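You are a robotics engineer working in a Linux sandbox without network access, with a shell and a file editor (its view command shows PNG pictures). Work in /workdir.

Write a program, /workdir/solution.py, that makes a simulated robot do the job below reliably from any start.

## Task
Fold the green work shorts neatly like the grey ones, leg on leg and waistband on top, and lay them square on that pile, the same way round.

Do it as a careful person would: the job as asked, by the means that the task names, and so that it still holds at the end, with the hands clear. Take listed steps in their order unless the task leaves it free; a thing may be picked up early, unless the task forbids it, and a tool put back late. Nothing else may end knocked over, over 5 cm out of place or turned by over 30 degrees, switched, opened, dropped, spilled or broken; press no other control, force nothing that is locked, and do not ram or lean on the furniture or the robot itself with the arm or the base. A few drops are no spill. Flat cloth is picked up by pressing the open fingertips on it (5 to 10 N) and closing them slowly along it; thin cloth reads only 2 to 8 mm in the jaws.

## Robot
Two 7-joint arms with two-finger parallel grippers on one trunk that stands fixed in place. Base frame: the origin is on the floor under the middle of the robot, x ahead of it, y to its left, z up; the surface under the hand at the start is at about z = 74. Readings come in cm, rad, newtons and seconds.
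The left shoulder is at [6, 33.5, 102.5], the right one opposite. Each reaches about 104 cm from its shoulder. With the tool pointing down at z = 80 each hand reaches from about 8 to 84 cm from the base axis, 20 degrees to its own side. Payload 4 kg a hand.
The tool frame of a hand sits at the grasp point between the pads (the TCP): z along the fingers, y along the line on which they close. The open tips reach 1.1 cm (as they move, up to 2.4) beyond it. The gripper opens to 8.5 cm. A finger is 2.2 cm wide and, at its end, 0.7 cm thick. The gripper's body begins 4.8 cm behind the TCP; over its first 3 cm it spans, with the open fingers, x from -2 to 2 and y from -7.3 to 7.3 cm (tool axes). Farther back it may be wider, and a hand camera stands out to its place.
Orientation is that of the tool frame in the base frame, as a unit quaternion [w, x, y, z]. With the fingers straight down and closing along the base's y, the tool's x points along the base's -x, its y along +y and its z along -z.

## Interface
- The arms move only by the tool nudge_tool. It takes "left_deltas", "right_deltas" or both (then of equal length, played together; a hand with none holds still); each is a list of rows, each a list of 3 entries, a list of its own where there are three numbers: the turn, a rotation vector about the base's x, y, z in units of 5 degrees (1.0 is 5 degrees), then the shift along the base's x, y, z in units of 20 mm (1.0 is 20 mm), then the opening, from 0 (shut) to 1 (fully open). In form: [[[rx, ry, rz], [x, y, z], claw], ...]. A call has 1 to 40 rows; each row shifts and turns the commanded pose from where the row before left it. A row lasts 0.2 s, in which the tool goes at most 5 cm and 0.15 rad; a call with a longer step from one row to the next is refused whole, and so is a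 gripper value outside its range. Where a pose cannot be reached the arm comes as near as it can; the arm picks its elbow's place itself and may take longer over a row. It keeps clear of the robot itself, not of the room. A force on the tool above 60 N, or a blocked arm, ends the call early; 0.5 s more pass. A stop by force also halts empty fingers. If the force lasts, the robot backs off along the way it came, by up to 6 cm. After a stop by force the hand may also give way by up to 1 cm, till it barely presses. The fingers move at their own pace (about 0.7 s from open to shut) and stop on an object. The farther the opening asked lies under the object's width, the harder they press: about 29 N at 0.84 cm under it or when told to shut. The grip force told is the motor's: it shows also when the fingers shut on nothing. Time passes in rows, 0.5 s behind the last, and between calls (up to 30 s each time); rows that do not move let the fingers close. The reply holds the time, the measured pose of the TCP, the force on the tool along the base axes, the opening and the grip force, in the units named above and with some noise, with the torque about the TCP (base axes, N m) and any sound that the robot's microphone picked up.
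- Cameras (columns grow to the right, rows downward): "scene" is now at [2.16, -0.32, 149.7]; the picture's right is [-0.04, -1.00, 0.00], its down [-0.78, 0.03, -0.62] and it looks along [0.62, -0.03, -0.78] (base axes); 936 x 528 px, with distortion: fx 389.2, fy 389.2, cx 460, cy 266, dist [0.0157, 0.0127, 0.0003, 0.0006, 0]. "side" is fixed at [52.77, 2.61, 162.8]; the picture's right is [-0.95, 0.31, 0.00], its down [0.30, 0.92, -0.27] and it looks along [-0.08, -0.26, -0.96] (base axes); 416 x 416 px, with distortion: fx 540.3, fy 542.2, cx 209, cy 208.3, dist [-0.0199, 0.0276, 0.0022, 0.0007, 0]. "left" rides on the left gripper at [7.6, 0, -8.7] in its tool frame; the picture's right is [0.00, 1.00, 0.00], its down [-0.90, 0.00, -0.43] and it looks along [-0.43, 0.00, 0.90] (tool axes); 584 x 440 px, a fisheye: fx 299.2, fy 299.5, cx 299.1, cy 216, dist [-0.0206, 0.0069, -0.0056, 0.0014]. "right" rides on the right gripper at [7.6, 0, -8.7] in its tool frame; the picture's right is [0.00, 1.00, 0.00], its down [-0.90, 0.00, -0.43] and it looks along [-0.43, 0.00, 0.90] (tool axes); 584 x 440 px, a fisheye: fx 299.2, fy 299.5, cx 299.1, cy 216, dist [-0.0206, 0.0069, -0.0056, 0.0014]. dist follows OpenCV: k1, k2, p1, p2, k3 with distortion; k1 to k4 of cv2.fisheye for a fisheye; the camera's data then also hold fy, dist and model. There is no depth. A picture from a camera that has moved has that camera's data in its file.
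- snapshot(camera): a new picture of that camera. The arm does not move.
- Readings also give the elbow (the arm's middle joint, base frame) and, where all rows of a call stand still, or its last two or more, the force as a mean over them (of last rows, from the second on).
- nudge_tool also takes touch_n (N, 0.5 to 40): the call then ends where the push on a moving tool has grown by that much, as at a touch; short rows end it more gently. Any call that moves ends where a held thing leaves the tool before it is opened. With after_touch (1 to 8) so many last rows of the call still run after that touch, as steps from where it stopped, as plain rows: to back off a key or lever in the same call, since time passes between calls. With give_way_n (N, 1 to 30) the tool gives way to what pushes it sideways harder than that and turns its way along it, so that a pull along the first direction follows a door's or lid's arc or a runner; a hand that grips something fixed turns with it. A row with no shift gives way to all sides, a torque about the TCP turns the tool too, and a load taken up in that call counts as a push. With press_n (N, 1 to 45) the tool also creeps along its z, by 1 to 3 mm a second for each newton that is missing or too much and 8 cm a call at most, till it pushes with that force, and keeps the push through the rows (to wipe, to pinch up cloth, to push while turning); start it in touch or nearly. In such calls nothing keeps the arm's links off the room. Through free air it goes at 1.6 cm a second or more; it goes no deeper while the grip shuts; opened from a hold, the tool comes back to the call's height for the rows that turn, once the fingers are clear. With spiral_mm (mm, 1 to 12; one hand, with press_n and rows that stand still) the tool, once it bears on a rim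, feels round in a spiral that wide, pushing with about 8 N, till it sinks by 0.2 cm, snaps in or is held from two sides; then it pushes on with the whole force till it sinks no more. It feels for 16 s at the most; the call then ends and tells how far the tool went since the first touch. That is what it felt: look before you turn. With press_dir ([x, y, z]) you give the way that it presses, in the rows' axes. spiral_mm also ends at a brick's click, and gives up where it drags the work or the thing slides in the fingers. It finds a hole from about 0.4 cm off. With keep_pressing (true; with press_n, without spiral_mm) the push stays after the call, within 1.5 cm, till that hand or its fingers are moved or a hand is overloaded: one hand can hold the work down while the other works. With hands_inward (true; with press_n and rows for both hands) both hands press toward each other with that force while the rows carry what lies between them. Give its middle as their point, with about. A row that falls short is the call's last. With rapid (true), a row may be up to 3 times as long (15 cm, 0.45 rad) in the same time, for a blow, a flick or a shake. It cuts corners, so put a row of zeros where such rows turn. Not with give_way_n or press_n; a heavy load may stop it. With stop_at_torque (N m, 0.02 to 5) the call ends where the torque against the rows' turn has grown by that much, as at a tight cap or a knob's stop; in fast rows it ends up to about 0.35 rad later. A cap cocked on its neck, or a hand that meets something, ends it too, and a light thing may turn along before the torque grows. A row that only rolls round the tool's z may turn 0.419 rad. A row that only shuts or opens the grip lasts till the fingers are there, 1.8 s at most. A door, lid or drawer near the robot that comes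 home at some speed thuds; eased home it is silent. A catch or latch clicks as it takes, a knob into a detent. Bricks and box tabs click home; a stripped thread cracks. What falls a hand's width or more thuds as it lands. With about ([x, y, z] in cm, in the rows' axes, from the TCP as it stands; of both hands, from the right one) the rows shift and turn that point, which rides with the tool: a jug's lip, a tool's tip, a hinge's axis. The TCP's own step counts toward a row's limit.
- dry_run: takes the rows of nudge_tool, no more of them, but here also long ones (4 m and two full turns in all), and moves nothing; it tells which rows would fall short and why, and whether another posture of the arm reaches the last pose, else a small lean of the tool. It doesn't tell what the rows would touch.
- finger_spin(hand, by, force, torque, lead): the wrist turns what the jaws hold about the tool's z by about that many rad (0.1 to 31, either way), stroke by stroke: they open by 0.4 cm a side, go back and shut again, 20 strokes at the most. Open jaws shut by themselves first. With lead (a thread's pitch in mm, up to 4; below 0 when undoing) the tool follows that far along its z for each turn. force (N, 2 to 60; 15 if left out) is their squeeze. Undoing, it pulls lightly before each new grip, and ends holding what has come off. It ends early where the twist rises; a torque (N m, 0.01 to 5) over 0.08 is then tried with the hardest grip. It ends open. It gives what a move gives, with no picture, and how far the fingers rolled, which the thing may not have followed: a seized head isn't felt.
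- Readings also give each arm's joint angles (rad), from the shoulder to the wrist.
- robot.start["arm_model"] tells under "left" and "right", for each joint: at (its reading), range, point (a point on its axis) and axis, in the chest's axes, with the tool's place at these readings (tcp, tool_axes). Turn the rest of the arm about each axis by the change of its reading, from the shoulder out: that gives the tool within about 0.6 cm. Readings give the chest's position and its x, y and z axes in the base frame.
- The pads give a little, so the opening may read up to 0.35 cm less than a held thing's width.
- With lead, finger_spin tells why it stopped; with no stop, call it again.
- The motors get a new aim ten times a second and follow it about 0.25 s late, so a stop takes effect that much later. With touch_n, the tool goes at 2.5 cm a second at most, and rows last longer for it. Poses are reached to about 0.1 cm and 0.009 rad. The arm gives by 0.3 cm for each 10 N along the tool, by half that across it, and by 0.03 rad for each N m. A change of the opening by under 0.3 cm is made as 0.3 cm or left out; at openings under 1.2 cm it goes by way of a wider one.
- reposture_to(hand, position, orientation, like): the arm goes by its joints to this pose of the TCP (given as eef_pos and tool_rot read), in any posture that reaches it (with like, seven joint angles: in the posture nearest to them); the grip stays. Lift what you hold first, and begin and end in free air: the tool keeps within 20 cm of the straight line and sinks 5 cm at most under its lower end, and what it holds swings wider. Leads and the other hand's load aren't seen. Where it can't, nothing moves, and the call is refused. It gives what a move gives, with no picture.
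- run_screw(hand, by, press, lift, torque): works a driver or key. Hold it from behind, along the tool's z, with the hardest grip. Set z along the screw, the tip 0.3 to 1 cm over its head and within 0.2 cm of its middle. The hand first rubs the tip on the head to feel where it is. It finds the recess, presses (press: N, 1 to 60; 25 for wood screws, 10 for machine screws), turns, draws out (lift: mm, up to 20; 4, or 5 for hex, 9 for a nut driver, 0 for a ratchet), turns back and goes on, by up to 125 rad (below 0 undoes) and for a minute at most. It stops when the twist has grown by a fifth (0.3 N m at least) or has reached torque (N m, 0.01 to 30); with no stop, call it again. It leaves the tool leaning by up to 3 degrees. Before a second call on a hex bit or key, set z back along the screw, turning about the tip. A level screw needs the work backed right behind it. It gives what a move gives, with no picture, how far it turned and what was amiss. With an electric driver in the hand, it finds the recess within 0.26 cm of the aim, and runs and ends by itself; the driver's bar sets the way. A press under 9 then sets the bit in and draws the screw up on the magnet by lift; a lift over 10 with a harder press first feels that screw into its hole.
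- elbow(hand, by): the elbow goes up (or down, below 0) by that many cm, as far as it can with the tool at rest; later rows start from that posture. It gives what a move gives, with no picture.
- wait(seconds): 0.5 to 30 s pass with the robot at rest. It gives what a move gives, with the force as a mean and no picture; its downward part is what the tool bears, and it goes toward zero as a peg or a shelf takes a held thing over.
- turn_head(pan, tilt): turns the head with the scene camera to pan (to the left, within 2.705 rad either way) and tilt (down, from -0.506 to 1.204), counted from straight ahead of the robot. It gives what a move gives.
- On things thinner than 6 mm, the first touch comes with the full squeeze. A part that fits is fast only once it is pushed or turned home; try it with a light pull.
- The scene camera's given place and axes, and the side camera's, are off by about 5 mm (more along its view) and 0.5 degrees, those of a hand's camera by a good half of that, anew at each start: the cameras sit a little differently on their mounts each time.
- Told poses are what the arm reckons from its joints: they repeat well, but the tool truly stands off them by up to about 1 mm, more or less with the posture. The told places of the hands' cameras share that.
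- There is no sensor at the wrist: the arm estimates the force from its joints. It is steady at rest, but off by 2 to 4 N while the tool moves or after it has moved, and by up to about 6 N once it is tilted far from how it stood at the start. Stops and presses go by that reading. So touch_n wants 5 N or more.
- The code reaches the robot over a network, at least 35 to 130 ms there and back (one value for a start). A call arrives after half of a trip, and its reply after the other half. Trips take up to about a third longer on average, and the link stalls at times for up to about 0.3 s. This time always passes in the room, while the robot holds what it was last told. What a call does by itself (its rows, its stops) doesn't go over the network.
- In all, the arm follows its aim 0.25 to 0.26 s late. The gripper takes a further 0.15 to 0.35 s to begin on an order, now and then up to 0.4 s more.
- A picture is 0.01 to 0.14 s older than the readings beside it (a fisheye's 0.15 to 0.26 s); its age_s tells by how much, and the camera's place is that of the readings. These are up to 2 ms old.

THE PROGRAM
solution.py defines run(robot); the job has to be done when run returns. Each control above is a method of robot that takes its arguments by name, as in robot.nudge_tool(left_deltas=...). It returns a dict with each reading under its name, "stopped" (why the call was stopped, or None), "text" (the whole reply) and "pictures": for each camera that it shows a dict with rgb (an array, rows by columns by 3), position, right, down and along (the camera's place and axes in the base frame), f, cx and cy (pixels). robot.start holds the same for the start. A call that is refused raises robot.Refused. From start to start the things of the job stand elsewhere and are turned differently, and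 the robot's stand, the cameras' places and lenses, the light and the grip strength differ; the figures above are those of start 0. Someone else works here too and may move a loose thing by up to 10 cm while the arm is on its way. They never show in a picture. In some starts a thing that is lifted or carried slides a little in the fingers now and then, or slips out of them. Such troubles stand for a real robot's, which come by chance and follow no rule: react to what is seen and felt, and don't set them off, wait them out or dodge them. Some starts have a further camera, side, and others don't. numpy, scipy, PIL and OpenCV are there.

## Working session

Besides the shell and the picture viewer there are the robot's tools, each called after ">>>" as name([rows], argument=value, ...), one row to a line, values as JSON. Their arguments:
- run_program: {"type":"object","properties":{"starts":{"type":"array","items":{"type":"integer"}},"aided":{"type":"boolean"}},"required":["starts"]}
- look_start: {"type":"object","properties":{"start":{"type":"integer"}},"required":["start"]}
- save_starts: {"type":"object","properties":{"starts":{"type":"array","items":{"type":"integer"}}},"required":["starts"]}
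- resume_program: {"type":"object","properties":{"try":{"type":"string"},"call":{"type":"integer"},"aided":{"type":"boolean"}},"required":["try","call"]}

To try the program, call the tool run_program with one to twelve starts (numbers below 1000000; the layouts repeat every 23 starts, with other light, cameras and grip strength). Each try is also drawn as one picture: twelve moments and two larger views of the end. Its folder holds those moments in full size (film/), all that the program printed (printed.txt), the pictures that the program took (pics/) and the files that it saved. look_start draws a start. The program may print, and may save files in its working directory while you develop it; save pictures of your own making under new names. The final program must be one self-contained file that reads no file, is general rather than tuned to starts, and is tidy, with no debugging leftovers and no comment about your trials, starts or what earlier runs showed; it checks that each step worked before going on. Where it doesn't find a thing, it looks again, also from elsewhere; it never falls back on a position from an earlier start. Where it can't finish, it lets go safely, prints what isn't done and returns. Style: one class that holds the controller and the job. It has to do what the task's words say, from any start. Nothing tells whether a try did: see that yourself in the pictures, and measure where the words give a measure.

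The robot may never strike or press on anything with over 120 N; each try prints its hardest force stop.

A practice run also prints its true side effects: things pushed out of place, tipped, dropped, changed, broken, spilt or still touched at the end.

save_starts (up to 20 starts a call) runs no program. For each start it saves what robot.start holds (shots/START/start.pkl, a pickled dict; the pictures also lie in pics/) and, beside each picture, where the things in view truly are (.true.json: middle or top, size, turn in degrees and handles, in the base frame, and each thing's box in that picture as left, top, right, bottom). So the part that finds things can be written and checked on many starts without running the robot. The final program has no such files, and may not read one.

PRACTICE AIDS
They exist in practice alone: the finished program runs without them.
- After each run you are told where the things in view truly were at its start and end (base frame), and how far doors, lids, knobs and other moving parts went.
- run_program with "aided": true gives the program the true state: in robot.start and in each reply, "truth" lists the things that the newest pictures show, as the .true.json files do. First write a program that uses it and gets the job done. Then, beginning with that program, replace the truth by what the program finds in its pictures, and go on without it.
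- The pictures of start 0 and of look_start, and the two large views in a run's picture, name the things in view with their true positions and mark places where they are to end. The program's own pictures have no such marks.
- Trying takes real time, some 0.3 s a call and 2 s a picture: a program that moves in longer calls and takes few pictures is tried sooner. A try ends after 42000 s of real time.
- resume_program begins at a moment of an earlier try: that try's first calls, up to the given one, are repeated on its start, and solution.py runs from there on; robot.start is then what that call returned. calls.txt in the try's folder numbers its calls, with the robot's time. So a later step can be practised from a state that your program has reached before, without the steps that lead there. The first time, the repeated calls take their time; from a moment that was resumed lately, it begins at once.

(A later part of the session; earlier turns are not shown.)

```bash
cd /workdir; cat dev/src/40_fold.py dev/src/90_job.py; cat dev/x_lay2.py; cat dev/lg.sh dev/fn.sh dev/ed.py
```

```text
    # ----------------------------------------------------------------- folding

    def lay_leg(self, tilt=0.0, swing=False, give=2.5, gain=1.6):
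        """Held by one side seam, the shorts hang open: carry or swing the lower leg out and trail it on the
        table until it lies flat. Raising the hem first makes the waistband hang straight; holding the waist
        higher by a tilt keeps the inner corner of the hem from turning under. What the left arm lacks in
        reach is made up by the right hand going farther ahead and by a longer swing."""
        def at(way, aside, slant, height, rise):
            return self.bar((self.out_of(runway, [way, aside]), self.crease[1] - slant), 0, 0, height, SEAM, rise)

        runway, far = self.runway(self.crease)
        lack = np.clip(47 - far, 0, 7)
        far, slant, run_up = min(far + lack + 0.4 * tilt, 49 if swing else 58), 28 - give * lack, 16 + gain * lack
        top = at(far - 1, -0.85 * tilt, slant, 138 - 0.2 * tilt, 2 - 1.2 * tilt)
        reach = self.into(runway, (top["left"] + top["right"]) / 2)[0]
        way = min(48, reach + 4) if swing else far - 2
        out = [top, at(way, -0.85 * tilt, slant, 129, -tilt), at(min(0.7 * far, way - 4), -0.75 * tilt, slant, 121, -tilt)]
        self.note("reach", tilt, swing, slant, run_up, reach)
        if swing:
            self.carry([at(reach - run_up, -0.4 * tilt, slant - 14, 138, -tilt)], back=80, rest=6)
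            self.carry(out, back=80, pace=[(run_up + 5.4) / 2.8, 4.7, 4.7], rapid=True)
        else:
            self.carry([self.bar(self.work, 22, -0.5 * tilt, 137, SEAM, 15 - 2.5 * tilt)], back=80, rest=4)
            self.carry(out, back=80)
        self.carry([at(18, 2 - 0.4 * tilt, 0.64 * slant, 106, 4 - 0.5 * tilt), self.bar(self.crease, -9, 0, TABLE + 20, SEAM, 10)], back=80)
        self.leg = self.leg_between(*self.out_of(self.crease, LANDING))

    def turn_over(self):
        """Change to the corners of the other leg, which lie flat and can be taken by their very tips."""
        self.lay_leg()
        return self.take_seam

    def take_seam(self):
        """Put the held seam down, well in from the table's edge, and take the other one. A short
        span shows that a corner lay tucked under; then the shorts are turned over once more."""
        ahead = max(-4, 8 - self.into(self.table, self.out_of(self.crease, [0, 20]))[0])
        self.carry([self.bar((self.out_of(self.crease, [ahead, 20]), self.crease[1] + 13), 0, -20.5, TABLE + 4, 41)], back=80)
        self.release(HANDS)
        self.pinch_tips({hand: (self.out_of(self.leg, CORNER[hand]), self.crease[1] - 135 * side) for hand, side in SIDE.items()},
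                        opening=4.6, inside=1.2, reverse=30)
        self.lift(4)
        self.note("span", self.span())
        slack = 0.7 + 1.3 * max(0, self.tries["turn_over"] - self.tries["lay_again"] - 1)
        return self.lay_again if -slack < self.span() - SEAM < 4 else self.stretch

    def lay_again(self):
        """Lay the lower leg for good, with a swing where the arms are short; every third try goes the other way."""
        far = self.runway(self.crease)[1]
        swing = (far < 50) != (self.tries["lay_again"] % 3 == 0)
        self.carry([self.bar((self.crease[0], self.crease[1] + 8), 14, 0, 100, SEAM, 8), self.bar(self.work, 20, 0, 122, SEAM, 12)], back=80)
        self.lay_leg(8 if swing else np.clip(far - 42, 5, 9), swing)
        return self.fold_legs

    def leg_between(self, waist, hem):
        """The frame of a leg whose outer corners are at these points."""
        yaw = self.bearing(hem - waist) - self.bearing(LEG[6] - LEG[1])
        return self.out_of(((waist + hem) / 2, yaw), -(LEG[1] + LEG[6]) / 2), yaw

    def fold_legs(self):
        """Lay the held leg on the other, the waist corner first, so that the curved seam rolls out flat."""
        def go(left, right):
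            self.move({hand: [self.holding(hand, self.spot(self.leg, down, out, TABLE + height), self.leg[1] - 90 + 45 * SIDE[hand])
                              for down, out, height in path] for hand, path in zip(HANDS, (left, right))}, pace=3)

        corners = {hand: self.out_of(self.leg, CORNER[hand]) for hand in HANDS}
        go([(1.5, 0, 14), (1, 5, 13), (1, 9, 12)], [(45, 0, 25), (44.5, 8, 22), (44, 17, 18)])
        shapes = {hand: self.close_view(hand, corners[hand], 30) for hand in HANDS}
        waist, hem = (self.tip_of(shapes[hand], near=corners[hand], within=12)[0] for hand in HANDS)
        self.leg = self.leg_between(waist, hem)
        missing = cKDTree(shapes["right"]["cover"]).query(self.out_of(self.leg, np.linspace(LEG[6], LEG[7], 7)[1:5]))[0].max()
        self.note("close", self.into(self.crease, waist), self.into(self.crease, hem), np.linalg.norm(waist - hem), missing)
        if np.linalg.norm(waist - hem) < SEAM + 1 or missing > 2.1 + 0.3 * self.tries["fold_legs"]:
            print("The lower leg doesn't lie flat.")
            return self.take_seam
        go([(1, 15.3, 6.5)] + [(1, 16.8, 1.6)] * 3, [(43.3, 25, 13), (39.5, 25.5, 11), (41, 27, 6), (44, 28, 1.6)])
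        self.release(HANDS)
        self.fallback = self.check_legs
        return self.check_legs

    def check_legs(self):
        """See whether the legs lie on each other; if not, lift the upper one again."""
        self.park()
        self.measure_pile(self.out_of(self.pile["frame"], [12, -13]))
        shape = self.inspect("right", "green", self.out_of(self.leg, [24, 14]), TABLE + 0.7, self.leg[1] + 90)
        self.leg, depths = self.fit_leg(shape, self.leg)
        self.note("half", shape["area"], *[np.array([depth.min(), depth.max()]) for depth in depths])
        misfit = abs(np.hstack(depths)).max()
        if misfit < 2.3:
            return self.take_middle
        print("The legs don't lie evenly on each other.")
        if misfit > 8:
            return self.take_corner
        self.pinch_tips({"left": (self.out_of(self.leg, LEG[1]), self.leg[1] - 45), "right": (self.out_of(self.leg, LEG[6]), self.leg[1] - 135)},
                        opening=4.0, inside=3.0, reverse=30)
        return self.stretch

    def take_middle(self):
        """Pinch both legs at each end of the line of the second fold; lifted there, they hang folded.
        The left hand turns to keep the arms apart. A turn of the right one would twist the hems, so
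        where more room is needed, it pinches first and then leans out of the way."""
        def pinch(hands):
            self.shut_on_cloth({hand: self.raised(poses[hand], -5) for hand in hands}, 8.0)
            self.held.update({hand: outward + 90 * (SIDE[hand] - 1) - poses[hand][3] for hand in hands})
            self.check_hold()

        outward, options = self.leg[1] + 90, {hand: [] for hand in HANDS}
        points = dict(zip(HANDS, self.out_of(self.leg, [[self.pile["length"] - 1.7, INSET], [self.pile["length"] - 0.8, 25.5]])))
        for hand, turn, lean in itertools.product(HANDS, range(0, 61, 10), range(2, 51, 6)):
            with contextlib.suppress(RuntimeError):
                pose = self.touch_pose(hand, points[hand], outward - turn * SIDE[hand], WIDE, 6.0, give=0, preferred=lean, reverse=99)
                options[hand].append((turn ** 2 / 30 if hand == "left" else turn ** 3 / 20, pose))
        if not all(options.values()):
            raise RuntimeError("the hands cannot get at the fold")
        poses = self.roomiest(options)
        self.note("middle", *[np.array([self.wrap(p[3] - outward), np.linalg.norm(p[4:]), self.skeleton(h, p)[1]]) for h, p in poses.items()])
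        crowded = self.misses or self.gap(*(self.skeleton(hand, pose)[0] for hand, pose in poses.items())) < 13
        if crowded:
            poses["right"] = min(options["right"], key=lambda option: option[0])[1]
        self.opening.update(left=WIDE, right=WIDE)
        self.travel({"right": poses["right"]})
        self.untwist(["right"], inward=0.1)
        if crowded:
            pinch(["right"])
            self.lean_aside("right", outward + np.arange(40, 0, -5))
            poses = self.roomiest({**options, "right": [(0, self.pose_now("right"))]})
        self.travel({"left": poses["left"]})
        pinch(["left"] if crowded else HANDS)
        return self.lay_on_pile

    def lean_aside(self, hand, directions):
        """Raise a hand a little and lean it toward the first of some directions that its arm allows."""
        pose = self.raised(self.pose_now(hand), 3)
        for direction in directions:
            lean = self.least_lean(hand, pose[:3], direction)
            if lean is not None and lean < 63:
                self.move({hand: [pose, np.r_[pose[:4], lean * self.unit(direction)]]})
                return

    def descent(self, span):
        """Places for both hands that trail the hanging fold onto the pile, waistband first, and drag
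        it smooth. Where an arm is too short for the pile's far end, they come in at a slant and then
        swing square. Where the left one is too short even for that, they end left of the place, and
        the way that the right hand still has to pull the shorts is given too."""
        pile, aside = self.pile["frame"], -INSET - 0.9 - 0.035 * self.wrap(self.held["left"])
        ends = {"left": np.array([WIDE / 2 - 0.3, aside]), "right": np.array([WIDE / 2 - 0.5, aside - span])}
        for hand, end in ends.items():      # a hand that leans out holds the fold behind its fingertips
            reach = end - self.into(pile, SHOULDER[hand])
            end[0] += 0.1 * reach[0] * max(0, 1 - ARM / np.linalg.norm(reach))
        square = self.bearing(ends["right"] - ends["left"]) + self.allowance[2]
        for pull, drag, slant in sorted(itertools.product(range(10), range(5, -5, -3), range(-30, 40, 2)),
                                        key=lambda choice: 10 * choice[0] - 2 * choice[1] + abs(choice[2])):
            stations = []
            for way, height, share in ((self.pile["length"] - 2 + drag, 24.3, 1), (max(19, 16 + drag), 16.5, 1), (8, 9.8, 1),
                                       (2.5, 5, 0.6), (0.5, 3.2, -0.1), (0, 2.3 + 0.02 * abs(slant), 0)):
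                left = ends["left"] + self.allowance[:2] + [0.1 * pull, pull] + way * self.unit(slant)
                right = left + span * self.unit(square + share * slant)
                stations.append({"left": self.spot(pile, *left, PILE + height), "right": self.spot(pile, *right, PILE + height)})
            if all(self.in_reach(hand, point, 70) for points in reversed(stations) for hand, point in points.items()):
                self.note("swing", pull, drag, slant, *ends.values())
                return stations, pull
        raise RuntimeError("the pile is out of the hands' reach")

    def lay_on_pile(self):
        """Lift the fold, so that the shorts hang doubled, carry them over and lay them on the pile."""
        def on_the_way(share, height):
            place = start["left"][:2] + share * (stations[0]["left"] - start["left"])[:2]
            first, last = (self.bearing(ends["right"] - ends["left"]) for ends in (start, stations[0]))
            ridge = span * self.unit(first + share * self.wrap(last - first))
            return {"left": np.array([*place, height]), "right": np.array([*place + ridge, height])}

        start = {hand: self.pose_now(hand)[:3] for hand in HANDS}
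        span = np.linalg.norm((start["left"] - start["right"])[:2]) - 1
        stations, pull = self.descent(span + 0.7)
        self.lift(5)
        self.carry([on_the_way(*stage) for stage in ((0, 95), (0.2, 102), (0.5, 105), (0.75, 105), (1, 105))], pace=3.5, rest=3)
        cells = self.silhouette()
        self.note("parcel", cells[:, 0].max(), len(cells) / 4)
        if cells[:, 0].max() > self.pile["length"] + 5:
            raise RuntimeError("the fold has fallen open")
        self.carry(stations, pace=3)
        if pull:
            self.release(["left"], 2.2)
            self.move({"right": self.pose_now("right") + np.r_[pull * self.unit(self.pile["frame"][1] - 90), 0, 0, 0, 0]}, pace=1)
        self.release(HANDS, 3.5)
        self.fallback = self.check_pile
        clear = {hand: self.hover_over(self.pose_now(hand)) for hand in HANDS}
        self.move({hand: self.pose_at(hand, pose[:3], pose[3], min(30, np.linalg.norm(pose[4:]))) for hand, pose in clear.items()})
        return self.check_pile

    def check_pile(self):
        """Measure how the shorts lie on the pile; begin again if they aren't neat and square on it."""
        pile = self.pile["frame"]
        self.park()
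        self.opening["right"] = JAW
        shape = self.inspect("right", "green", self.out_of(pile, [13, -14]), PILE + 1.2, pile[1])
        parcel = self.measure_parcel(shape, pile[1])
        outline, own = self.into(pile, shape["edge"]), self.into(parcel["frame"], shape["edge"])
        edges = np.array([outline.min(0) - [-0.2, -self.pile["width"] - 1.1], outline.max(0) - [self.pile["length"] + 0.6, 0.2]])
        sticking_out = max(-own[:, 0].min(), own[:, 1].max(), own[:, 0].max() - parcel["length"] - 0.8)      # a raised waist corner looks longer
        miss = np.array([*self.into(pile, parcel["frame"][0]) - [0.3, -0.6], self.wrap(parcel["frame"][1] - pile[1])])
        self.note("final", self.into(pile, parcel["frame"][0]), parcel["frame"][1] - pile[1], parcel["length"], parcel["width"], parcel["skew"],
                  "edges", edges, "out", sticking_out, shape["area"])
        faults = [fault for fault, found in (
            ("off the pile's edges", abs(edges).max() > 2),
            ("not the size of the grey ones", abs(edges[1] - edges[0]).max() > 2),
            ("not square", sticking_out > 1.5 or abs(parcel["skew"]) > 7),
            ("tucked under at the hems", self.depth_in(shape, self.out_of(parcel["frame"], [17, -26]))[0] < 0)) if found]
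        if not faults:
            return None
        if self.reading["clock"] > PATIENCE - 400:
            print(f"Not done: the folded shorts are {' and '.join(faults)}.")
            return None
        print(f"The folded shorts are {' and '.join(faults)}.")
        self.allowance = np.clip(self.allowance - 0.5 * miss, [-2, -2, -6], [2, 2, 6])
        return self.take_corner

    # --------------------------------------------------------------------- job

    def note(self, *values):
        pass

    def do(self, step):
        return step()

    def recover(self):
        """Go on from whatever the hands still hold."""
        self.misses += 1
        if self.crease is None:
            return self.survey
        empty = [hand for hand in HANDS if hand not in self.held]
        if empty:
            self.release(empty)
        for hand in empty:
            if self.pose_now(hand)[2] < TRANSIT:
                with contextlib.suppress(RuntimeError):
                    self.move({hand: self.hover_over(self.pose_now(hand))})
        if self.held:
            self.fallback = self.take_corner
            return self.take_lowest
        return self.fallback if self.misses < 3 else self.take_corner

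    def run(self):
        step = self.survey
        while step and self.reading["clock"] < PATIENCE and self.misses < 8:
            self.tries[step.__name__] += 1
            try:
                step = self.do(step)
            except RuntimeError as trouble:
                print(f"Setback: {trouble}.")
                step = self.recover
        if step:
            print("Not done: the green shorts don't lie neatly folded on the pile.")
        for last in ([self.put_down] if self.held else []) + [lambda: self.release(HANDS)] + ([self.park] if self.work else []):
            try:
                last()
            except RuntimeError as trouble:
                print(f"While letting go: {trouble}.")


def run(robot):
    ShortsFolder(robot).run()
VARIANTS=[(2.5,1.6),(4.5,1.6),(3.5,0)]
def _lay_leg(self,tilt=0.,swing=False):
    far=self.runway(self.crease)[1]; n=self.tries['lay_again']; k=int(abs(self.table[0][0])*100)
    if far>=45: return ShortsFolder.lay_leg(self,tilt,swing)
    if tilt==0: return ShortsFolder.lay_leg(self,0.,False,(2.5,4.5)[(k+self.tries['turn_over'])%2])
    ShortsFolder.lay_leg(self,8,True,*VARIANTS[(n+k)%3])
def _note(s,*v):
    P('   #',*[np.round(x,1).tolist() if isinstance(x,(float,np.ndarray,np.floating)) else x for x in v])
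    if v[0]=='close' and s.runway(s.crease)[1]<45 and s.tries['lay_again']<3 and s.reading['clock']<200: raise StopIteration
def _fold(self):
    try: return ShortsFolder.fold_legs(self)
    except StopIteration: return self.take_seam
_fold.__name__='fold_legs'
Dev.lay_leg=_lay_leg; Dev.note=_note; Dev.fold_legs=_fold
#!/bin/bash
# brief logs of a run: lg.sh 034 [starts]
r=$1; shift; ds=""; if [ $# -eq 0 ]; then ds=$(ls -d runs/${r}_*); else for s in $@; do ds="$ds runs/${r}_start$s"; done; fi
for d in $ds; do echo "#### $d"; python - $d/log.txt <<'P'
import sys,re
L=open(sys.argv[1]).read().split('\n'); out=''
for i,l in enumerate(L):
    if l.startswith('=='): out+='\n'+l.replace(' at call','')[3:]+':'
    elif l.startswith('   #'): out+=' |'+l[4:].replace(', ',',')
    elif l.startswith('!!') or 'Error' in l or 'File' in l or l=='END': out+='\n   '+l
    elif ' P ' in l and ' P ' not in L[min(i+1,len(L)-1)]: out+=' g='+'/'.join(re.findall(r'g([\d.]+)',l))
    if re.match(r'  \d+ t=',l):
        t=re.sub(r'^  \d+ t=\S+ ','',re.sub(r'.*g[\d.]+ ','',l)).strip()
        if t and 'changed by as much' not in t: out+=' <'+l.split()[0]+' '+t[:130]+'>'
print(out[1:])
P
done
for d in runs/$1; do grep -h -E "# (half|middle|swing|final)" $d/log.txt | sed -E 's/, /,/g; s/ +# / /' | awk -v d=$d '/half/{h=$2" "$3" "$11} /middle/{m=$0} /swing/{s=$0} /final/{print substr(d,6),h,m,s,$0}'; done
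def sub(f,a,b):
    f='/workdir/dev/src/'+{'h':'00_head','m':'10_motion','s':'20_sight','p':'30_spread','f':'40_fold','j':'90_job'}[f]+'.py'
    s=open(f).read(); assert s.count(a)==1,(f,a,s.count(a)); open(f,'w').write(s.replace(a,b))
def method(f,name,text):
    """replace a whole method"""
    import re
    f='/workdir/dev/src/'+{'h':'00_head','m':'10_motion','s':'20_sight','p':'30_spread','f':'40_fold','j':'90_job'}[f]+'.py'
    s=open(f).read(); a=s.index(f'    def {name}('); m=re.search(r'\n(    def |    @|    # ---|\ndef )',s[a:]); b=a+m.start()+1 if m else len(s)
    open(f,'w').write(s[:a]+(text.strip('\n')+'\n\n' if text else '')+s[b:])
```

```bash
cd /workdir; bash dev/lg.sh 079 | sed -E 's/<[0-9]+ (J|NECK)[^>]*>//g; s/\| ?tip [^|g]*//g' | cut -c1-220
```

```text
#### runs/079_start123
survey 0 t=0: | work [13.0,-35.0] 20.0 42.0 pile [10.3,-60.0] 0.3
take_corner 5 t=10: g=0.8
take_lowest 16 t=31: <17 stopped in row 11 (left hand): the held thing left the tool; the commanded pose is now the measured one stopped in row 11 (left ha>
   !! FAIL the left hand has no cloth
recover 17 t=34:
take_corner 18 t=36: g=0.73
take_lowest 29 t=53: g=0.38
stretch 41 t=77: | drape 43.1 9.5 32.0 -0.8 1147.2
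take_lowest 46 t=86: g=1.19
stretch 60 t=111: | drape 43.0 13.0 33.5 -8.1 1125.8
take_lowest 65 t=119: g=0.8
stretch 79 t=143: | drape 42.9 5.5 46.0 10.1 1407.8
take_apex 84 t=153: | rough 4.0 25 40 | end [80.5,-39.0] g=0.63
stretch 94 t=174: | drape 42.6 -0.5 53.5 4.3 1099.0
take_lowest 99 t=184: g=0.66
stretch 113 t=209: | drape 43.0 14.5 48.0 2.6 1288.0
take_waist 118 t=219: | rough -5.0 0 32 | end [67.8,-31.9] g=0.35
stretch 129 t=241: | drape 43.0 12.0 46.5 11.4 1132.8
take_apex 134 t=250: | rough 4.0 25 40 | end [80.5,-39.0] g=0.77
stretch 146 t=269: | drape 42.8 -0.5 54.5 1.1 1443.2
turn_over 151 t=279: | reach 0.0 False 5.5 24.0 45.1 
take_seam 154 t=288:
   !! FAIL the cloth is not where it was
recover 158 t=296:
take_corner 159 t=298: g=0.49
take_lowest 171 t=319:
put_down 171 t=319:  
take_corner 176 t=331:
   END
#### runs/079_start127
survey 0 t=0: | work [11.0,-33.6] 4.0 56.0 pile [11.2,-61.1] 0.6
take_corner 5 t=10: g=0.59
take_lowest 16 t=28: g=0.56
stretch 28 t=50: | drape 43.0 6.0 48.0 8.8 1383.0
take_apex 33 t=60: | rough 4.0 25 40 | end [84.5,7.8] g=0.32
stretch 43 t=79: | drape 42.9 -2.0 55.0 7.9 1405.0
turn_over 48 t=89: | reach 0.0 False 28.0 16.0 52.0
take_seam 51 t=100: g=0.49/0.32 | span 45.0
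lay_again 61 t=116: | reach 9.0 False 28.0 16.0 49.0
fold_legs 65 t=131: | close [14.8,23.8] [29.3,-20.6] 46.6 0.7
check_legs 70 t=140: | half 1124.9 [-0.1,1.6] [0.3,0.8] [-0.2,0.4] [-1.0,-0.3] [-1.2,0.1] [0.0,0.7] [-0.2,1.0] [-1.0,0.2] [-0.6,0.7]
take_middle 75 t=149: | middle [0.0,26.0,44.4] [0.0,20.0,38.0] g=0.91/0.88
lay_on_pile 80 t=162: | swing 0 5 0 [4.2,-3.2] [3.5,-26.3] | parcel 23.0 598.0
check_pile 87 t=177: | final [1.3,-0.4] 0.1 26.8 30.8 -3.7 edges [[0.9,-0.5],[2.0,-0.1]] out 0.7 726.2
take_corner 90 t=184: g=0.63
take_lowest 101 t=198: g=0.32
stretch 113 t=226: | drape 42.9 0.5 26.0 14.0 693.0
take_lowest 118 t=234: g=0.94
stretch 132 t=260: | drape 42.9 -0.5 39.0 -0.5 1265.5
take_lowest 137 t=269: g=0.63
stretch 151 t=298: | drape 43.0 7.0 41.0 -13.3 1078.0
take_lowest 156 t=307: <157 stopped in row 1 (left hand): the held thing left the tool; the commanded pose is now the measured one stopped in row 1 (left hand>
   !! FAIL the left hand has no cloth
recover 158 t=312:
take_corner 159 t=313: g=0.84
take_lowest 170 t=332:
   END
#### runs/079_start134
survey 0 t=0: | work [14.0,-34.9] 20.0 46.0 pile [10.9,-59.9] 0.4
take_corner 5 t=10: g=0.32
take_lowest 16 t=30: g=0.36
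stretch 28 t=56: | drape 43.0 14.5 50.5 11.1 1315.8
take_apex 33 t=64: | rough 4.0 25 40 | end [78.5,-35.0] g=0.8
stretch 45 t=84: | drape 43.0 0.0 54.5 7.1 1480.2
turn_over 50 t=93: | reach 0.0 False 25.5 17.6 43.0 
take_seam 53 t=103: g=0.64/0.36 | span 45.2
lay_again 65 t=123: | reach 8 True 25.5 17.6 38.0  
fold_legs 69 t=135: | close [16.2,22.2] [24.3,-23.0] 45.9 0.8
check_legs 74 t=144: | half 1167.7 [-0.3,1.1] [0.2,0.7] [0.1,0.7] [0.2,0.7] [0.0,0.9] [-0.5,0.8] [-0.4,0.8] [-0.0,1.0] [-0.2,1.1]
take_middle 79 t=154: | middle [-50.0,7.0,73.1] [0.0,8.0,36.2] g=0.44/0.96
lay_on_pile 85 t=170: | swing 0 5 30 [4.9,-5.0] [3.5,-27.6] <87 left hand out of reach, approached as far as the arm can: row 9 (row 9: the arm would meet the other arm; short by 1.3 cm and 0.03> | parcel 23.0 612.0
check_pile 93 t=190: | final [1.1,-0.7] -2.2 26.1 30.8 -1.7 edges [[-0.1,-1.9],[0.6,-1.1]] out 0.5 726.7
   END
#### runs/079_start146
survey 0 t=0: | work [13.0,-34.3] 20.0 42.0 pile [10.0,-60.6] 1.6
take_corner 5 t=10: g=0.51
take_lowest 17 t=36: g=0.32
stretch 29 t=58: | drape 43.1 14.5 37.0 -4.1 883.0
take_lowest 34 t=69: g=0.41
stretch 48 t=92: | drape 43.0 7.0 29.0 -9.5 910.5
take_lowest 53 t=102: g=0.49
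stretch 67 t=132: | drape 42.9 12.5 28.0 -6.6 705.2
take_lowest 72 t=140: g=0.73
stretch 86 t=169: | drape 42.9 12.5 51.5 -12.4 995.5
hand_over 91 t=178: g=0.65
take_lowest 107 t=212: g=0.41
stretch 121 t=238: | drape 42.2 -3.5 29.5 2.8 976.2
take_lowest 126 t=247:
put_down 126 t=247:  
take_corner 133 t=264: g=0.73
take_lowest 144 t=280: g=0.41
stretch 156 t=304: | drape 43.0 3.5 39.5 8.7 1214.8
take_lowest 161 t=313: g=0.32
stretch 175 t=343:
   END
#### runs/079_start166
survey 0 t=0: | work [7.0,-33.0] 0.0 51.0 pile [11.2,-60.1] -0.3
take_corner 5 t=12: g=0.51
take_lowest 16 t=28: g=0.4
stretch 28 t=49: | drape 42.8 13.0 47.5 12.5 1290.5
take_apex 33 t=59: | rough 1.0 55 28 | end [65.8,34.5] g=0.4
stretch 43 t=78: | drape 43.0 0.0 53.5 5.3 1456.8
turn_over 48 t=88: | reach 0.0 False 28.0 16.0 45.0
take_seam 51 t=99: g=0.47/0.97 | span 42.1
stretch 63 t=117: | drape 43.0 -1.0 64.5 6.4 1885.8
turn_over 67 t=125: | reach 0.0 False 28.0 16.0 45.0
take_seam 70 t=136: g=0.32/0.4 | span 42.8
lay_again 80 t=153: | reach 9.0 False 28.0 16.0 52.6
fold_legs 84 t=166: | close [16.5,23.2] [30.0,-21.0] 46.3 0.3
check_legs 89 t=174: | half 1175.1 [0.4,2.0] [-0.5,0.1] [0.5,0.7] [-0.6,0.4] [-0.9,0.2] [0.1,0.7] [0.4,1.5] [-0.5,0.3] [-0.1,0.5]
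take_middle 94 t=181: | middle [0.0,31.0,30.9] [10.0,52.0,18.5] g=0.65 g=1.01
lay_on_pile 104 t=201: | swing 0 -4 0 [3.8,-3.2] [4.4,-26.0] | parcel 23.0 540.0
check_pile 111 t=217: | final [-0.2,-1.3] 2.6 25.2 29.7 -4.9 edges [[0.4,0.3],[0.7,0.2]] out 1.4 700.4
   END
#### runs/079_start169
survey 0 t=0: | work [13.0,-34.5] 20.0 44.0 pile [11.7,-60.9] 1.3
take_corner 5 t=11: g=0.45
take_lowest 16 t=31: g=0.35
stretch 28 t=56: | drape 43.0 12.5 52.0 11.3 1391.0
take_apex 33 t=66: | rough 4.0 25 40 | end [79.1,-37.7] g=0.4
stretch 43 t=88: | drape 42.9 -0.5 56.5 5.6 1562.2
turn_over 48 t=96: | reach 0.0 False 20.5 20.8 42.0
take_seam 51 t=107: g=0.35/0.8 | span 42.5
stretch 64 t=128: | drape 43.0 1.0 67.5 6.5 1995.8
turn_over 68 t=135: | reach 0.0 False 14.5 20.8 44.1 
take_seam 71 t=145: g=0.33/0.28 | span 44.0
lay_again 84 t=164: | reach 8 True 20.5 20.8 35.1  
fold_legs 88 t=178: | close [17.4,19.2] [22.7,-21.0] 40.5 2.3
take_seam 91 t=181: g=0.25/0.53 | span 38.6
stretch 101 t=200: | drape 43.0 2.0 62.5 4.3 1657.2
turn_over 105 t=207: | reach 0.0 False 20.5 20.8 42.0 
take_seam 108 t=218: g=0.68/0.45 | span 37.9
stretch 121 t=239: | drape 43.0 0.0 67.5 7.7 1639.8
turn_over 125 t=246: | reach 0.0 False 14.5 20.8 44.1 
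take_seam 128 t=256: g=0.33/0.68 | span 37.3
stretch 140 t=273: | drape 43.0 1.0 64.0 8.3 1642.5
turn_over 144 t=280: | reach 0.0 False 20.5 20.8 42.0 
take_seam 147 t=291: g=0.53/0.28 | span 38.8
stretch 160 t=312: | drape 42.8 0.5 63.5 9.4 1645.2
turn_over 164 t=320: | reach 0.0 False 14.5 20.8 44.1 
take_seam 167 t=330:
   END
#### runs/079_start189
survey 0 t=0: | work [6.0,-34.0] 0.0 50.0 pile [10.2,-62.0] 0.4
take_corner 5 t=11: g=0.33
take_lowest 16 t=29: g=0.4
stretch 28 t=52: | drape 43.0 11.5 45.0 12.5 1257.0
take_apex 33 t=61: | rough 2.0 55 26 | end [65.7,37.0] g=0.4
stretch 43 t=82: | drape 42.9 -2.5 52.5 7.4 1550.2
turn_over 48 t=94: | reach 0.0 False 28.0 16.0 45.0
take_seam 51 t=104: g=0.49/0.79 | span 44.4
lay_again 61 t=120: | reach 8.0 False 28.0 16.0 51.2
fold_legs 65 t=132: | close [15.5,21.3] [25.5,-24.1] 46.4 0.4
check_legs 70 t=140: | half 1069.5 [-0.5,1.0] [0.4,0.6] [-0.6,0.3] [-1.4,-0.7] [-1.7,-0.2] [-0.3,0.7] [-1.9,1.5] [-2.8,-1.6] [-0.7,0.3] g=0.69/0.33
stretch 82 t=162: | drape 42.7 -2.0 62.5 6.7 1824.5
turn_over 86 t=168: | reach 0.0 False 28.0 16.0 45.0
take_seam 89 t=179: g=0.4/0.79 | span 43.2
stretch 101 t=196: | drape 42.9 -2.5 62.5 6.1 1921.0
turn_over 105 t=204: | reach 0.0 False 28.0 16.0 45.0
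take_seam 108 t=215: g=0.43/0.23 | span 44.0
lay_again 123 t=237: | reach 8.0 False 28.0 16.0 51.2
fold_legs 127 t=250: | close [14.1,22.4] [25.2,-21.2] 45.0 0.1
check_legs 132 t=259: | half 1051.4 [-0.4,0.8] [-0.2,0.2] [-0.6,-0.3] [-1.4,-0.7] [-1.7,-0.4] [-0.4,0.3] [-1.6,0.9] [-2.7,-0.5] [-1.3,0.1] g=0.73/0.63
stretch 144 t=282: | drape 43.0 -2.0 22.5 -14.5 956.2
take_lowest 148 t=289: g=0.56
stretch 164 t=318: | drape 43.0 5.5 23.5 -14.5 624.5
take_lowest 169 t=327:
   END
#### runs/079_start192
survey 0 t=0: | work [13.0,-34.3] 20.0 43.0 pile [11.0,-60.5] 1.4
take_corner 5 t=10: g=0.59
take_lowest 16 t=27: g=0.35
stretch 28 t=51:
take_lowest 31 t=59: g=0.84
stretch 47 t=85: | drape 43.0 15.0 48.0 13.8 1250.8
take_apex 52 t=94: | rough 4.0 25 40 | end [80.0,-38.3] g=0.73
stretch 64 t=114: | drape 42.2 -1.5 52.5 5.0 1288.5
turn_over 69 t=123: | reach 0.0 False 10.0 22.4 45.0 
take_seam 72 t=133: g=0.4/0.33 | span 39.4
stretch 84 t=151: | drape 41.9 -1.5 55.5 12.8 1286.0
turn_over 88 t=159: | reach 0.0 False 18.0 22.4 42.1 
take_seam 91 t=168: g=0.77/0.4 | span 29.1
stretch 104 t=188: | drape 42.9 -1.0 64.0 6.8 1570.8
turn_over 108 t=196: | reach 0.0 False 10.0 22.4 45.0 
take_seam 111 t=206: g=0.33/0.29 | span 35.0
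stretch 124 t=224: | drape 43.0 3.5 64.5 8.9 1401.8
turn_over 128 t=231: | reach 0.0 False 18.0 22.4 42.1 
take_seam 131 t=242: g=0.44/0.48 | span 25.7
stretch 145 t=261: | drape 42.9 -0.5 60.5 8.6 1360.8
turn_over 149 t=272: | reach 0.0 False 10.0 22.4 45.0 
take_seam 152 t=281:
   !! FAIL the cloth is not where it was
recover 157 t=289:
take_corner 158 t=291: g=0.64
take_lowest 170 t=310: g=0.59
stretch 182 t=336:
   END
#### runs/079_start215
survey 0 t=0: | work [13.0,-33.5] 18.0 43.0 pile [10.7,-60.9] 0.3
take_corner 5 t=10: g=0.36
take_lowest 16 t=30: g=0.29
stretch 28 t=51: | drape 43.0 12.5 51.5 10.9 1353.0
take_apex 33 t=59: | rough 4.0 25 40 | end [80.2,-36.4] g=0.79
stretch 43 t=77: | drape 43.0 -1.0 56.5 5.2 1732.8
turn_over 48 t=87: | reach 0.0 False 18.0 22.4 42.1 
take_seam 51 t=97: g=0.49/0.43 | span 44.6
lay_again 64 t=121: | reach 8 True 18.0 22.4 35.2 
fold_legs 68 t=135: | close [12.9,22.1] [22.1,-23.2] 46.2 0.8
take_seam 71 t=138: g=0.32/0.36 | span 44.1
lay_again 81 t=155: | reach 8 True 10.0 22.4 36.6
fold_legs 85 t=168: | close [11.4,19.7] [24.2,-25.2] 46.6 4.5
take_seam 88 t=171: g=0.4/0.36 | span 44.5
lay_again 98 t=189: | reach 8 True 14.0 16.0 35.4
fold_legs 102 t=202: | close [9.3,21.4] [22.2,-22.4] 45.7 0.5
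check_legs 107 t=210: | half 1080.4 [0.0,1.6] [-0.9,-0.5] [-1.0,-0.7] [-1.3,-0.8] [-1.4,-0.4] [-0.3,0.2] [-0.4,1.0] [-1.2,-0.4] [-1.3,-0.0]
take_middle 112 t=220: | middle [-60.0,40.0,21.0] [0.0,8.0,34.5]    g=0.43/0.59 
lay_on_pile 118 t=236: | swing 6 5 34 [5.1,-5.3] [3.5,-28.3]  <120 left hand out of reach, approached as far as the arm can: row 9 (row 9: the arm would meet the other arm; short by 0.7 cm and 0.01> | parcel 28.0 719.2
check_pile 128 t=260: | final [-0.5,-1.7] 8.8 25.6 30.6 -8.3 edges [[-0.5,0.5],[0.4,2.1]] out 1.7 666.6
take_corner 131 t=268: g=0.65
take_lowest 142 t=285: g=0.36
stretch 154 t=311: | drape 42.9 5.5 42.5 -5.7 1161.5
hand_over 159 t=318: g=0.16
take_lowest 175 t=350:
   END
#### runs/079_start238
survey 0 t=0: | work [13.0,-34.1] 20.0 42.0 pile [10.3,-60.2] 0.8
take_corner 5 t=10: g=0.38
take_lowest 16 t=26: 
   !! FAIL the tip of the cloth lies too near the other arm
recover 24 t=44:
take_lowest 25 t=46: g=0.61
stretch 38 t=74:
take_lowest 41 t=82: g=0.8
stretch 55 t=111: | drape 43.0 8.0 28.5 -14.0 814.0
take_lowest 60 t=119: g=0.45
stretch 74 t=145: | drape 43.0 6.5 50.0 -7.4 1113.2
hand_over 79 t=154: g=0.51
take_lowest 95 t=183: g=0.51
stretch 107 t=210: | drape 42.9 -1.5 51.5 9.9 1269.5
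turn_over 112 t=218: | reach 0.0 False 5.5 24.0 46.0
take_seam 115 t=229:
   !! FAIL the cloth is not where it was
recover 120 t=237:
take_corner 121 t=238: g=0.45
take_lowest 132 t=258:
put_down 132 t=258:
take_corner 137 t=271: g=0.64
take_lowest 149 t=295: g=0.19
stretch 161 t=316: | drape 43.1 16.5 49.5 0.1 1456.2
take_waist 166 t=324:
   END
#### runs/079_start261
survey 0 t=0: | work [13.0,-34.1] 20.0 44.0 pile [11.2,-60.3] 0.0
take_corner 5 t=10: g=0.22
take_lowest 16 t=28: g=0.22
stretch 28 t=50: | drape 43.0 14.0 50.5 11.1 1315.5
take_apex 33 t=59: | rough 4.0 25 40 | end [79.5,-37.2] g=0.37
stretch 43 t=81: | drape 43.0 -2.0 54.0 6.9 1573.8
turn_over 48 t=90: | reach 0.0 False 20.5 20.8 42.0 
take_seam 51 t=100: g=0.67/0.33 | span 45.4
lay_again 63 t=120: | reach 8 True 20.5 20.8 35.1
fold_legs 67 t=132: | close [14.9,21.5] [22.9,-23.6] 45.8 0.6
take_seam 70 t=135: g=0.33/0.37 | span 44.3
lay_again 80 t=152: | reach 8 True 14.5 20.8 36.3 
fold_legs 84 t=164: | close [11.7,20.5] [21.6,-24.9] 46.5 0.2
take_seam 87 t=167: g=0.44/0.52 | span 44.4
lay_again 97 t=184: | reach 8 True 17.5 16.0 35.2 
fold_legs 101 t=196: | close [11.0,22.1] [23.7,-21.9] 45.8 0.5
check_legs 106 t=203: | half 1101.7 [0.3,2.1] [-0.4,0.0] [-0.6,-0.2] [-0.9,-0.5] [-1.4,-0.1] [-0.7,0.2] [-1.3,1.2] [-2.7,-1.5] [-0.9,0.1] g=0.67/0.41
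stretch 118 t=225: | drape 42.6 -1.5 59.0 9.3 1702.0
turn_over 122 t=232: | reach 0.0 False 14.5 20.8 45.0 
take_seam 125 t=242: g=0.3/0.3 | span 44.6
lay_again 137 t=262: | reach 8 True 20.5 20.8 35.1
fold_legs 141 t=276: | close [15.6,20.7] [21.5,-24.7] 45.8 1.4
check_legs 146 t=284: | half 1117.8 [-0.1,1.3] [0.0,0.1] [0.2,0.8] [-0.5,-0.2] [-0.8,0.4] [-1.4,-0.1] [-0.6,1.7] [-2.0,-1.1] [-0.8,0.6]
take_middle 151 t=293: | middle [-60.0,32.0,31.0] [0.0,8.0,37.3] g=0.48/0.67
lay_on_pile 157 t=308: | swing 6 5 36 [5.1,-5.3] [3.5,-28.3] | parcel 27.0 660.0
check_pile 166 t=328:
   END
#### runs/079_start284
survey 0 t=0: | work [14.0,-33.8] 20.0 43.0 pile [11.1,-59.6] 1.1
take_corner 5 t=10: g=0.28
take_lowest 16 t=28: g=0.36
stretch 28 t=51: | drape 43.1 15.5 50.5 10.2 1271.8
take_apex 33 t=60: | rough 4.0 25 40 | end [80.4,-37.8] g=0.32
stretch 43 t=79: | drape 42.9 -1.0 55.5 6.6 1634.8
turn_over 48 t=88: | reach 0.0 False 18.0 22.4 42.1 
take_seam 51 t=98: g=0.44/0.28 | span 44.2
lay_again 61 t=117: | reach 8 True 18.0 22.4 34.2 
fold_legs 65 t=131: | close [14.5,19.1] [20.4,-22.1] 41.7 2.9
take_seam 68 t=134: g=0.28/0.48 | span 43.0
stretch 78 t=152: | drape 43.0 1.0 61.5 4.7 1799.5
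turn_over 82 t=159: | reach 0.0 False 10.0 22.4 45.0 
take_seam 85 t=169: g=0.44/0.4 | span 44.5
lay_again 100 t=196: | reach 8 True 10.0 22.4 35.6 
fold_legs 104 t=209: | close [9.8,22.3] [21.9,-22.8] 46.7 0.6
check_legs 109 t=216: | half 1033.1 [0.3,1.1] [-0.7,-0.5] [-0.9,-0.4] [-0.7,-0.4] [-1.0,-0.6] [-0.5,0.4] [-3.5,0.7] [-4.5,-2.7] [-2.2,1.0] g=0.6/0.44
stretch 121 t=240: | drape 43.0 -0.5 62.5 6.7 1648.2
turn_over 125 t=248: | reach 0.0 False 18.0 22.4 42.1 
take_seam 128 t=258: g=0.28/0.32 | span 44.0
lay_again 140 t=282: | reach 8 True 14.0 16.0 35.4
fold_legs 144 t=295: | close [14.5,20.4] [22.5,-23.9] 45.0 4.0
take_seam 147 t=298: g=0.44/0.4 | span 43.9
lay_again 157 t=318: | reach 8 True 18.0 22.4 34.2 
fold_legs 161 t=331:
   END
```

```bash
cd /workdir; python dev/t_box.py '079*'; python dev/fin.py '079*'; cat dev/t_box.py dev/fin.py
```

```text
079_127 L 26.8 W 29.8 near 0.7 far 29.4 left 0.1 right -31.4 | hems [ 19.8 -30.7] [ 17.9 -31.4] waist [ 28.8 -17.8] [ 28.7 -17.3] neck [27.9  0. ] mid [ 13.3 -13.5]
079_134 L 26.3 W 29.2 near -0.3 far 27.5 left -0.9 right -32.2 | hems [ 18.6 -32.7] [ 18.2 -30.4] waist [ 27.4 -18.7] [ 26.  -20.9] neck [27.2 -2.7] mid [ 12.3 -14.6]
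079_166 L 26.7 W 29.7 near 0.2 far 28.0 left 0.4 right -30.5 | hems [ 19.4 -29.3] [ 22.  -29.3] waist [ 19.8 -15.3] [ 26.9 -18.7] neck [25.  -0.8] mid [ 12.6 -14.2]
079_215 L 26.6 W 29.5 near -0.7 far 27.6 left 2.3 right -30.1 | hems [ 19.4 -29. ] [ 19.8 -25.9] waist [ 28. -13.] [ 25.9 -16.3] neck [23.9  1. ] mid [ 12.4 -13.4]
079_start127/p2 {'top_z': 80.7} pile 26.8 29.8
079_start134/p2 {'top_z': 81.2} pile 26.3 29.2
079_start166/p2 {'top_z': 81.4} pile 26.7 29.7
079_start215/p3 {'top_z': 82.0} pile 26.6 29.5
import sys; sys.path.insert(0,'/workdir/dev')
from t_low import *
np.set_printoptions(suppress=True,precision=1,linewidth=200)
G={23:((64.0,-49.4),-83,(62.3,-51.0),-85),26:((58.1,-47.2),-86,(56.3,-48.8),-88),97:((89.6,-1.7),-56,(88.9,-3.9),-59),55:((65.3,-44.5),-76,(63.8,-46.4),-79),56:((68.7,-56.9),-77,(67.1,-58.7),-79),90:((40.5,-68.2),-103,(38.3,-69.1),-105),29:((53.4,-44.6),-100,(51.2,-45.7),-103)}
for f in sorted(g for a in sys.argv[1:] for g in glob.glob(f'runs/{a}/p*_right_check_pile.pkl')):
    s=load(f); d=f.rsplit('/',1)[0]; st=int(d.split('start')[1])
    n=int(re.search(r'(\d+) snap p'+re.findall(r'/p(\d+)_',f)[0],open(d+'/log.txt').read())[1])
    k=max(c for c in (int(re.findall(r'ck(\d+)',c)[0]) for c in glob.glob(d+'/ck*.pkl')) if c<n); s.__dict__.update(pickle.load(open(f'{d}/ck{k}.pkl','rb'))[1])
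    c=cam(s,f); F=s.pile['frame']; sh=s.shape_of(c,'green',s.out_of(F,[13,-14]),34,PILE+1.2); o=s.into(F,sh['edge']); t=c['truth']
    C=s.into(F,t['own_corners']); Q=s.into(F,t['corners'])
    print(d[5:].replace('start',''),'L %.1f W %.1f'%(s.pile['length'],s.pile['width']),'near %.1f far %.1f left %.1f right %.1f'%(o[:,0].min(),o[:,0].max(),o[:,1].max(),o[:,1].min()),'| hems',C[0],C[1],'waist',C[2],C[3],'neck',s.into(F,t['neck']),'mid',s.into(F,t['centre']),*(['grey',s.into(F,G[st][0]),round(G[st][1]+90-F[1],1),s.into(F,G[st][2])] if st in G and '076' in d else []))
"""fin.py runglobs : final parcels in the pile's frame"""
import sys; sys.path.insert(0,'/workdir/dev')
from t_low import *
ims=[]
for f in sorted(g for a in sys.argv[1:] for g in glob.glob(f'runs/{a}/p*_right_check_pile.pkl')):
    s=load(f); d=f.rsplit('/',1)[0]
    n=int(re.search(r'(\d+) snap p'+re.findall(r'/p(\d+)_',f)[0],open(d+'/log.txt').read())[1])
    k=max(c for c in (int(re.findall(r'ck(\d+)',c)[0]) for c in glob.glob(d+'/ck*.pkl')) if c<n); s.__dict__.update(pickle.load(open(f'{d}/ck{k}.pkl','rb'))[1])
    c=cam(s,f); res=.125; A,S=np.meshgrid(np.arange(33,-7,-res),np.arange(5,-35,-res),indexing='ij'); P=s.out_of(s.pile['frame'],np.dstack([A,S]))
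    im=s.sample(c,c['rgb'],np.dstack([P,np.full_like(A,PILE+1)]))[:,:,::-1]; im=np.clip(im*(120/np.median(im[100:220,100:220,1])),0,255).astype(np.uint8).copy()
    px=lambda a,b:(int((5-b)/res),int((33-a)/res)); cv2.rectangle(im,px(0,0),px(s.pile['length'],-s.pile['width']),(255,255,0),1)
    for k,q in enumerate((c['truth'] or {}).get('own_corners',[])): cv2.circle(im,px(*s.into(s.pile['frame'],q)),3,(0,0,255) if k<2 else (255,0,0),1)
    cv2.putText(im,f[5:20].replace('start',''),(3,12),0,.45,(0,0,255),1); ims.append(im); print(f[5:20],{k:v for k,v in (c['truth'] or {}).items() if k in('size','top_z','turn','turn_deg')},'pile %.1f %.1f'%(s.pile['length'],s.pile['width']))
cols=min(5,len(ims)) if len(ims)<6 or len(ims)>8 else 4
while len(ims)%cols: ims.append(ims[0]*0)
cv2.imwrite('out/a.png',np.vstack([np.hstack(ims[i:i+cols]) for i in range(0,len(ims),cols)]))
```

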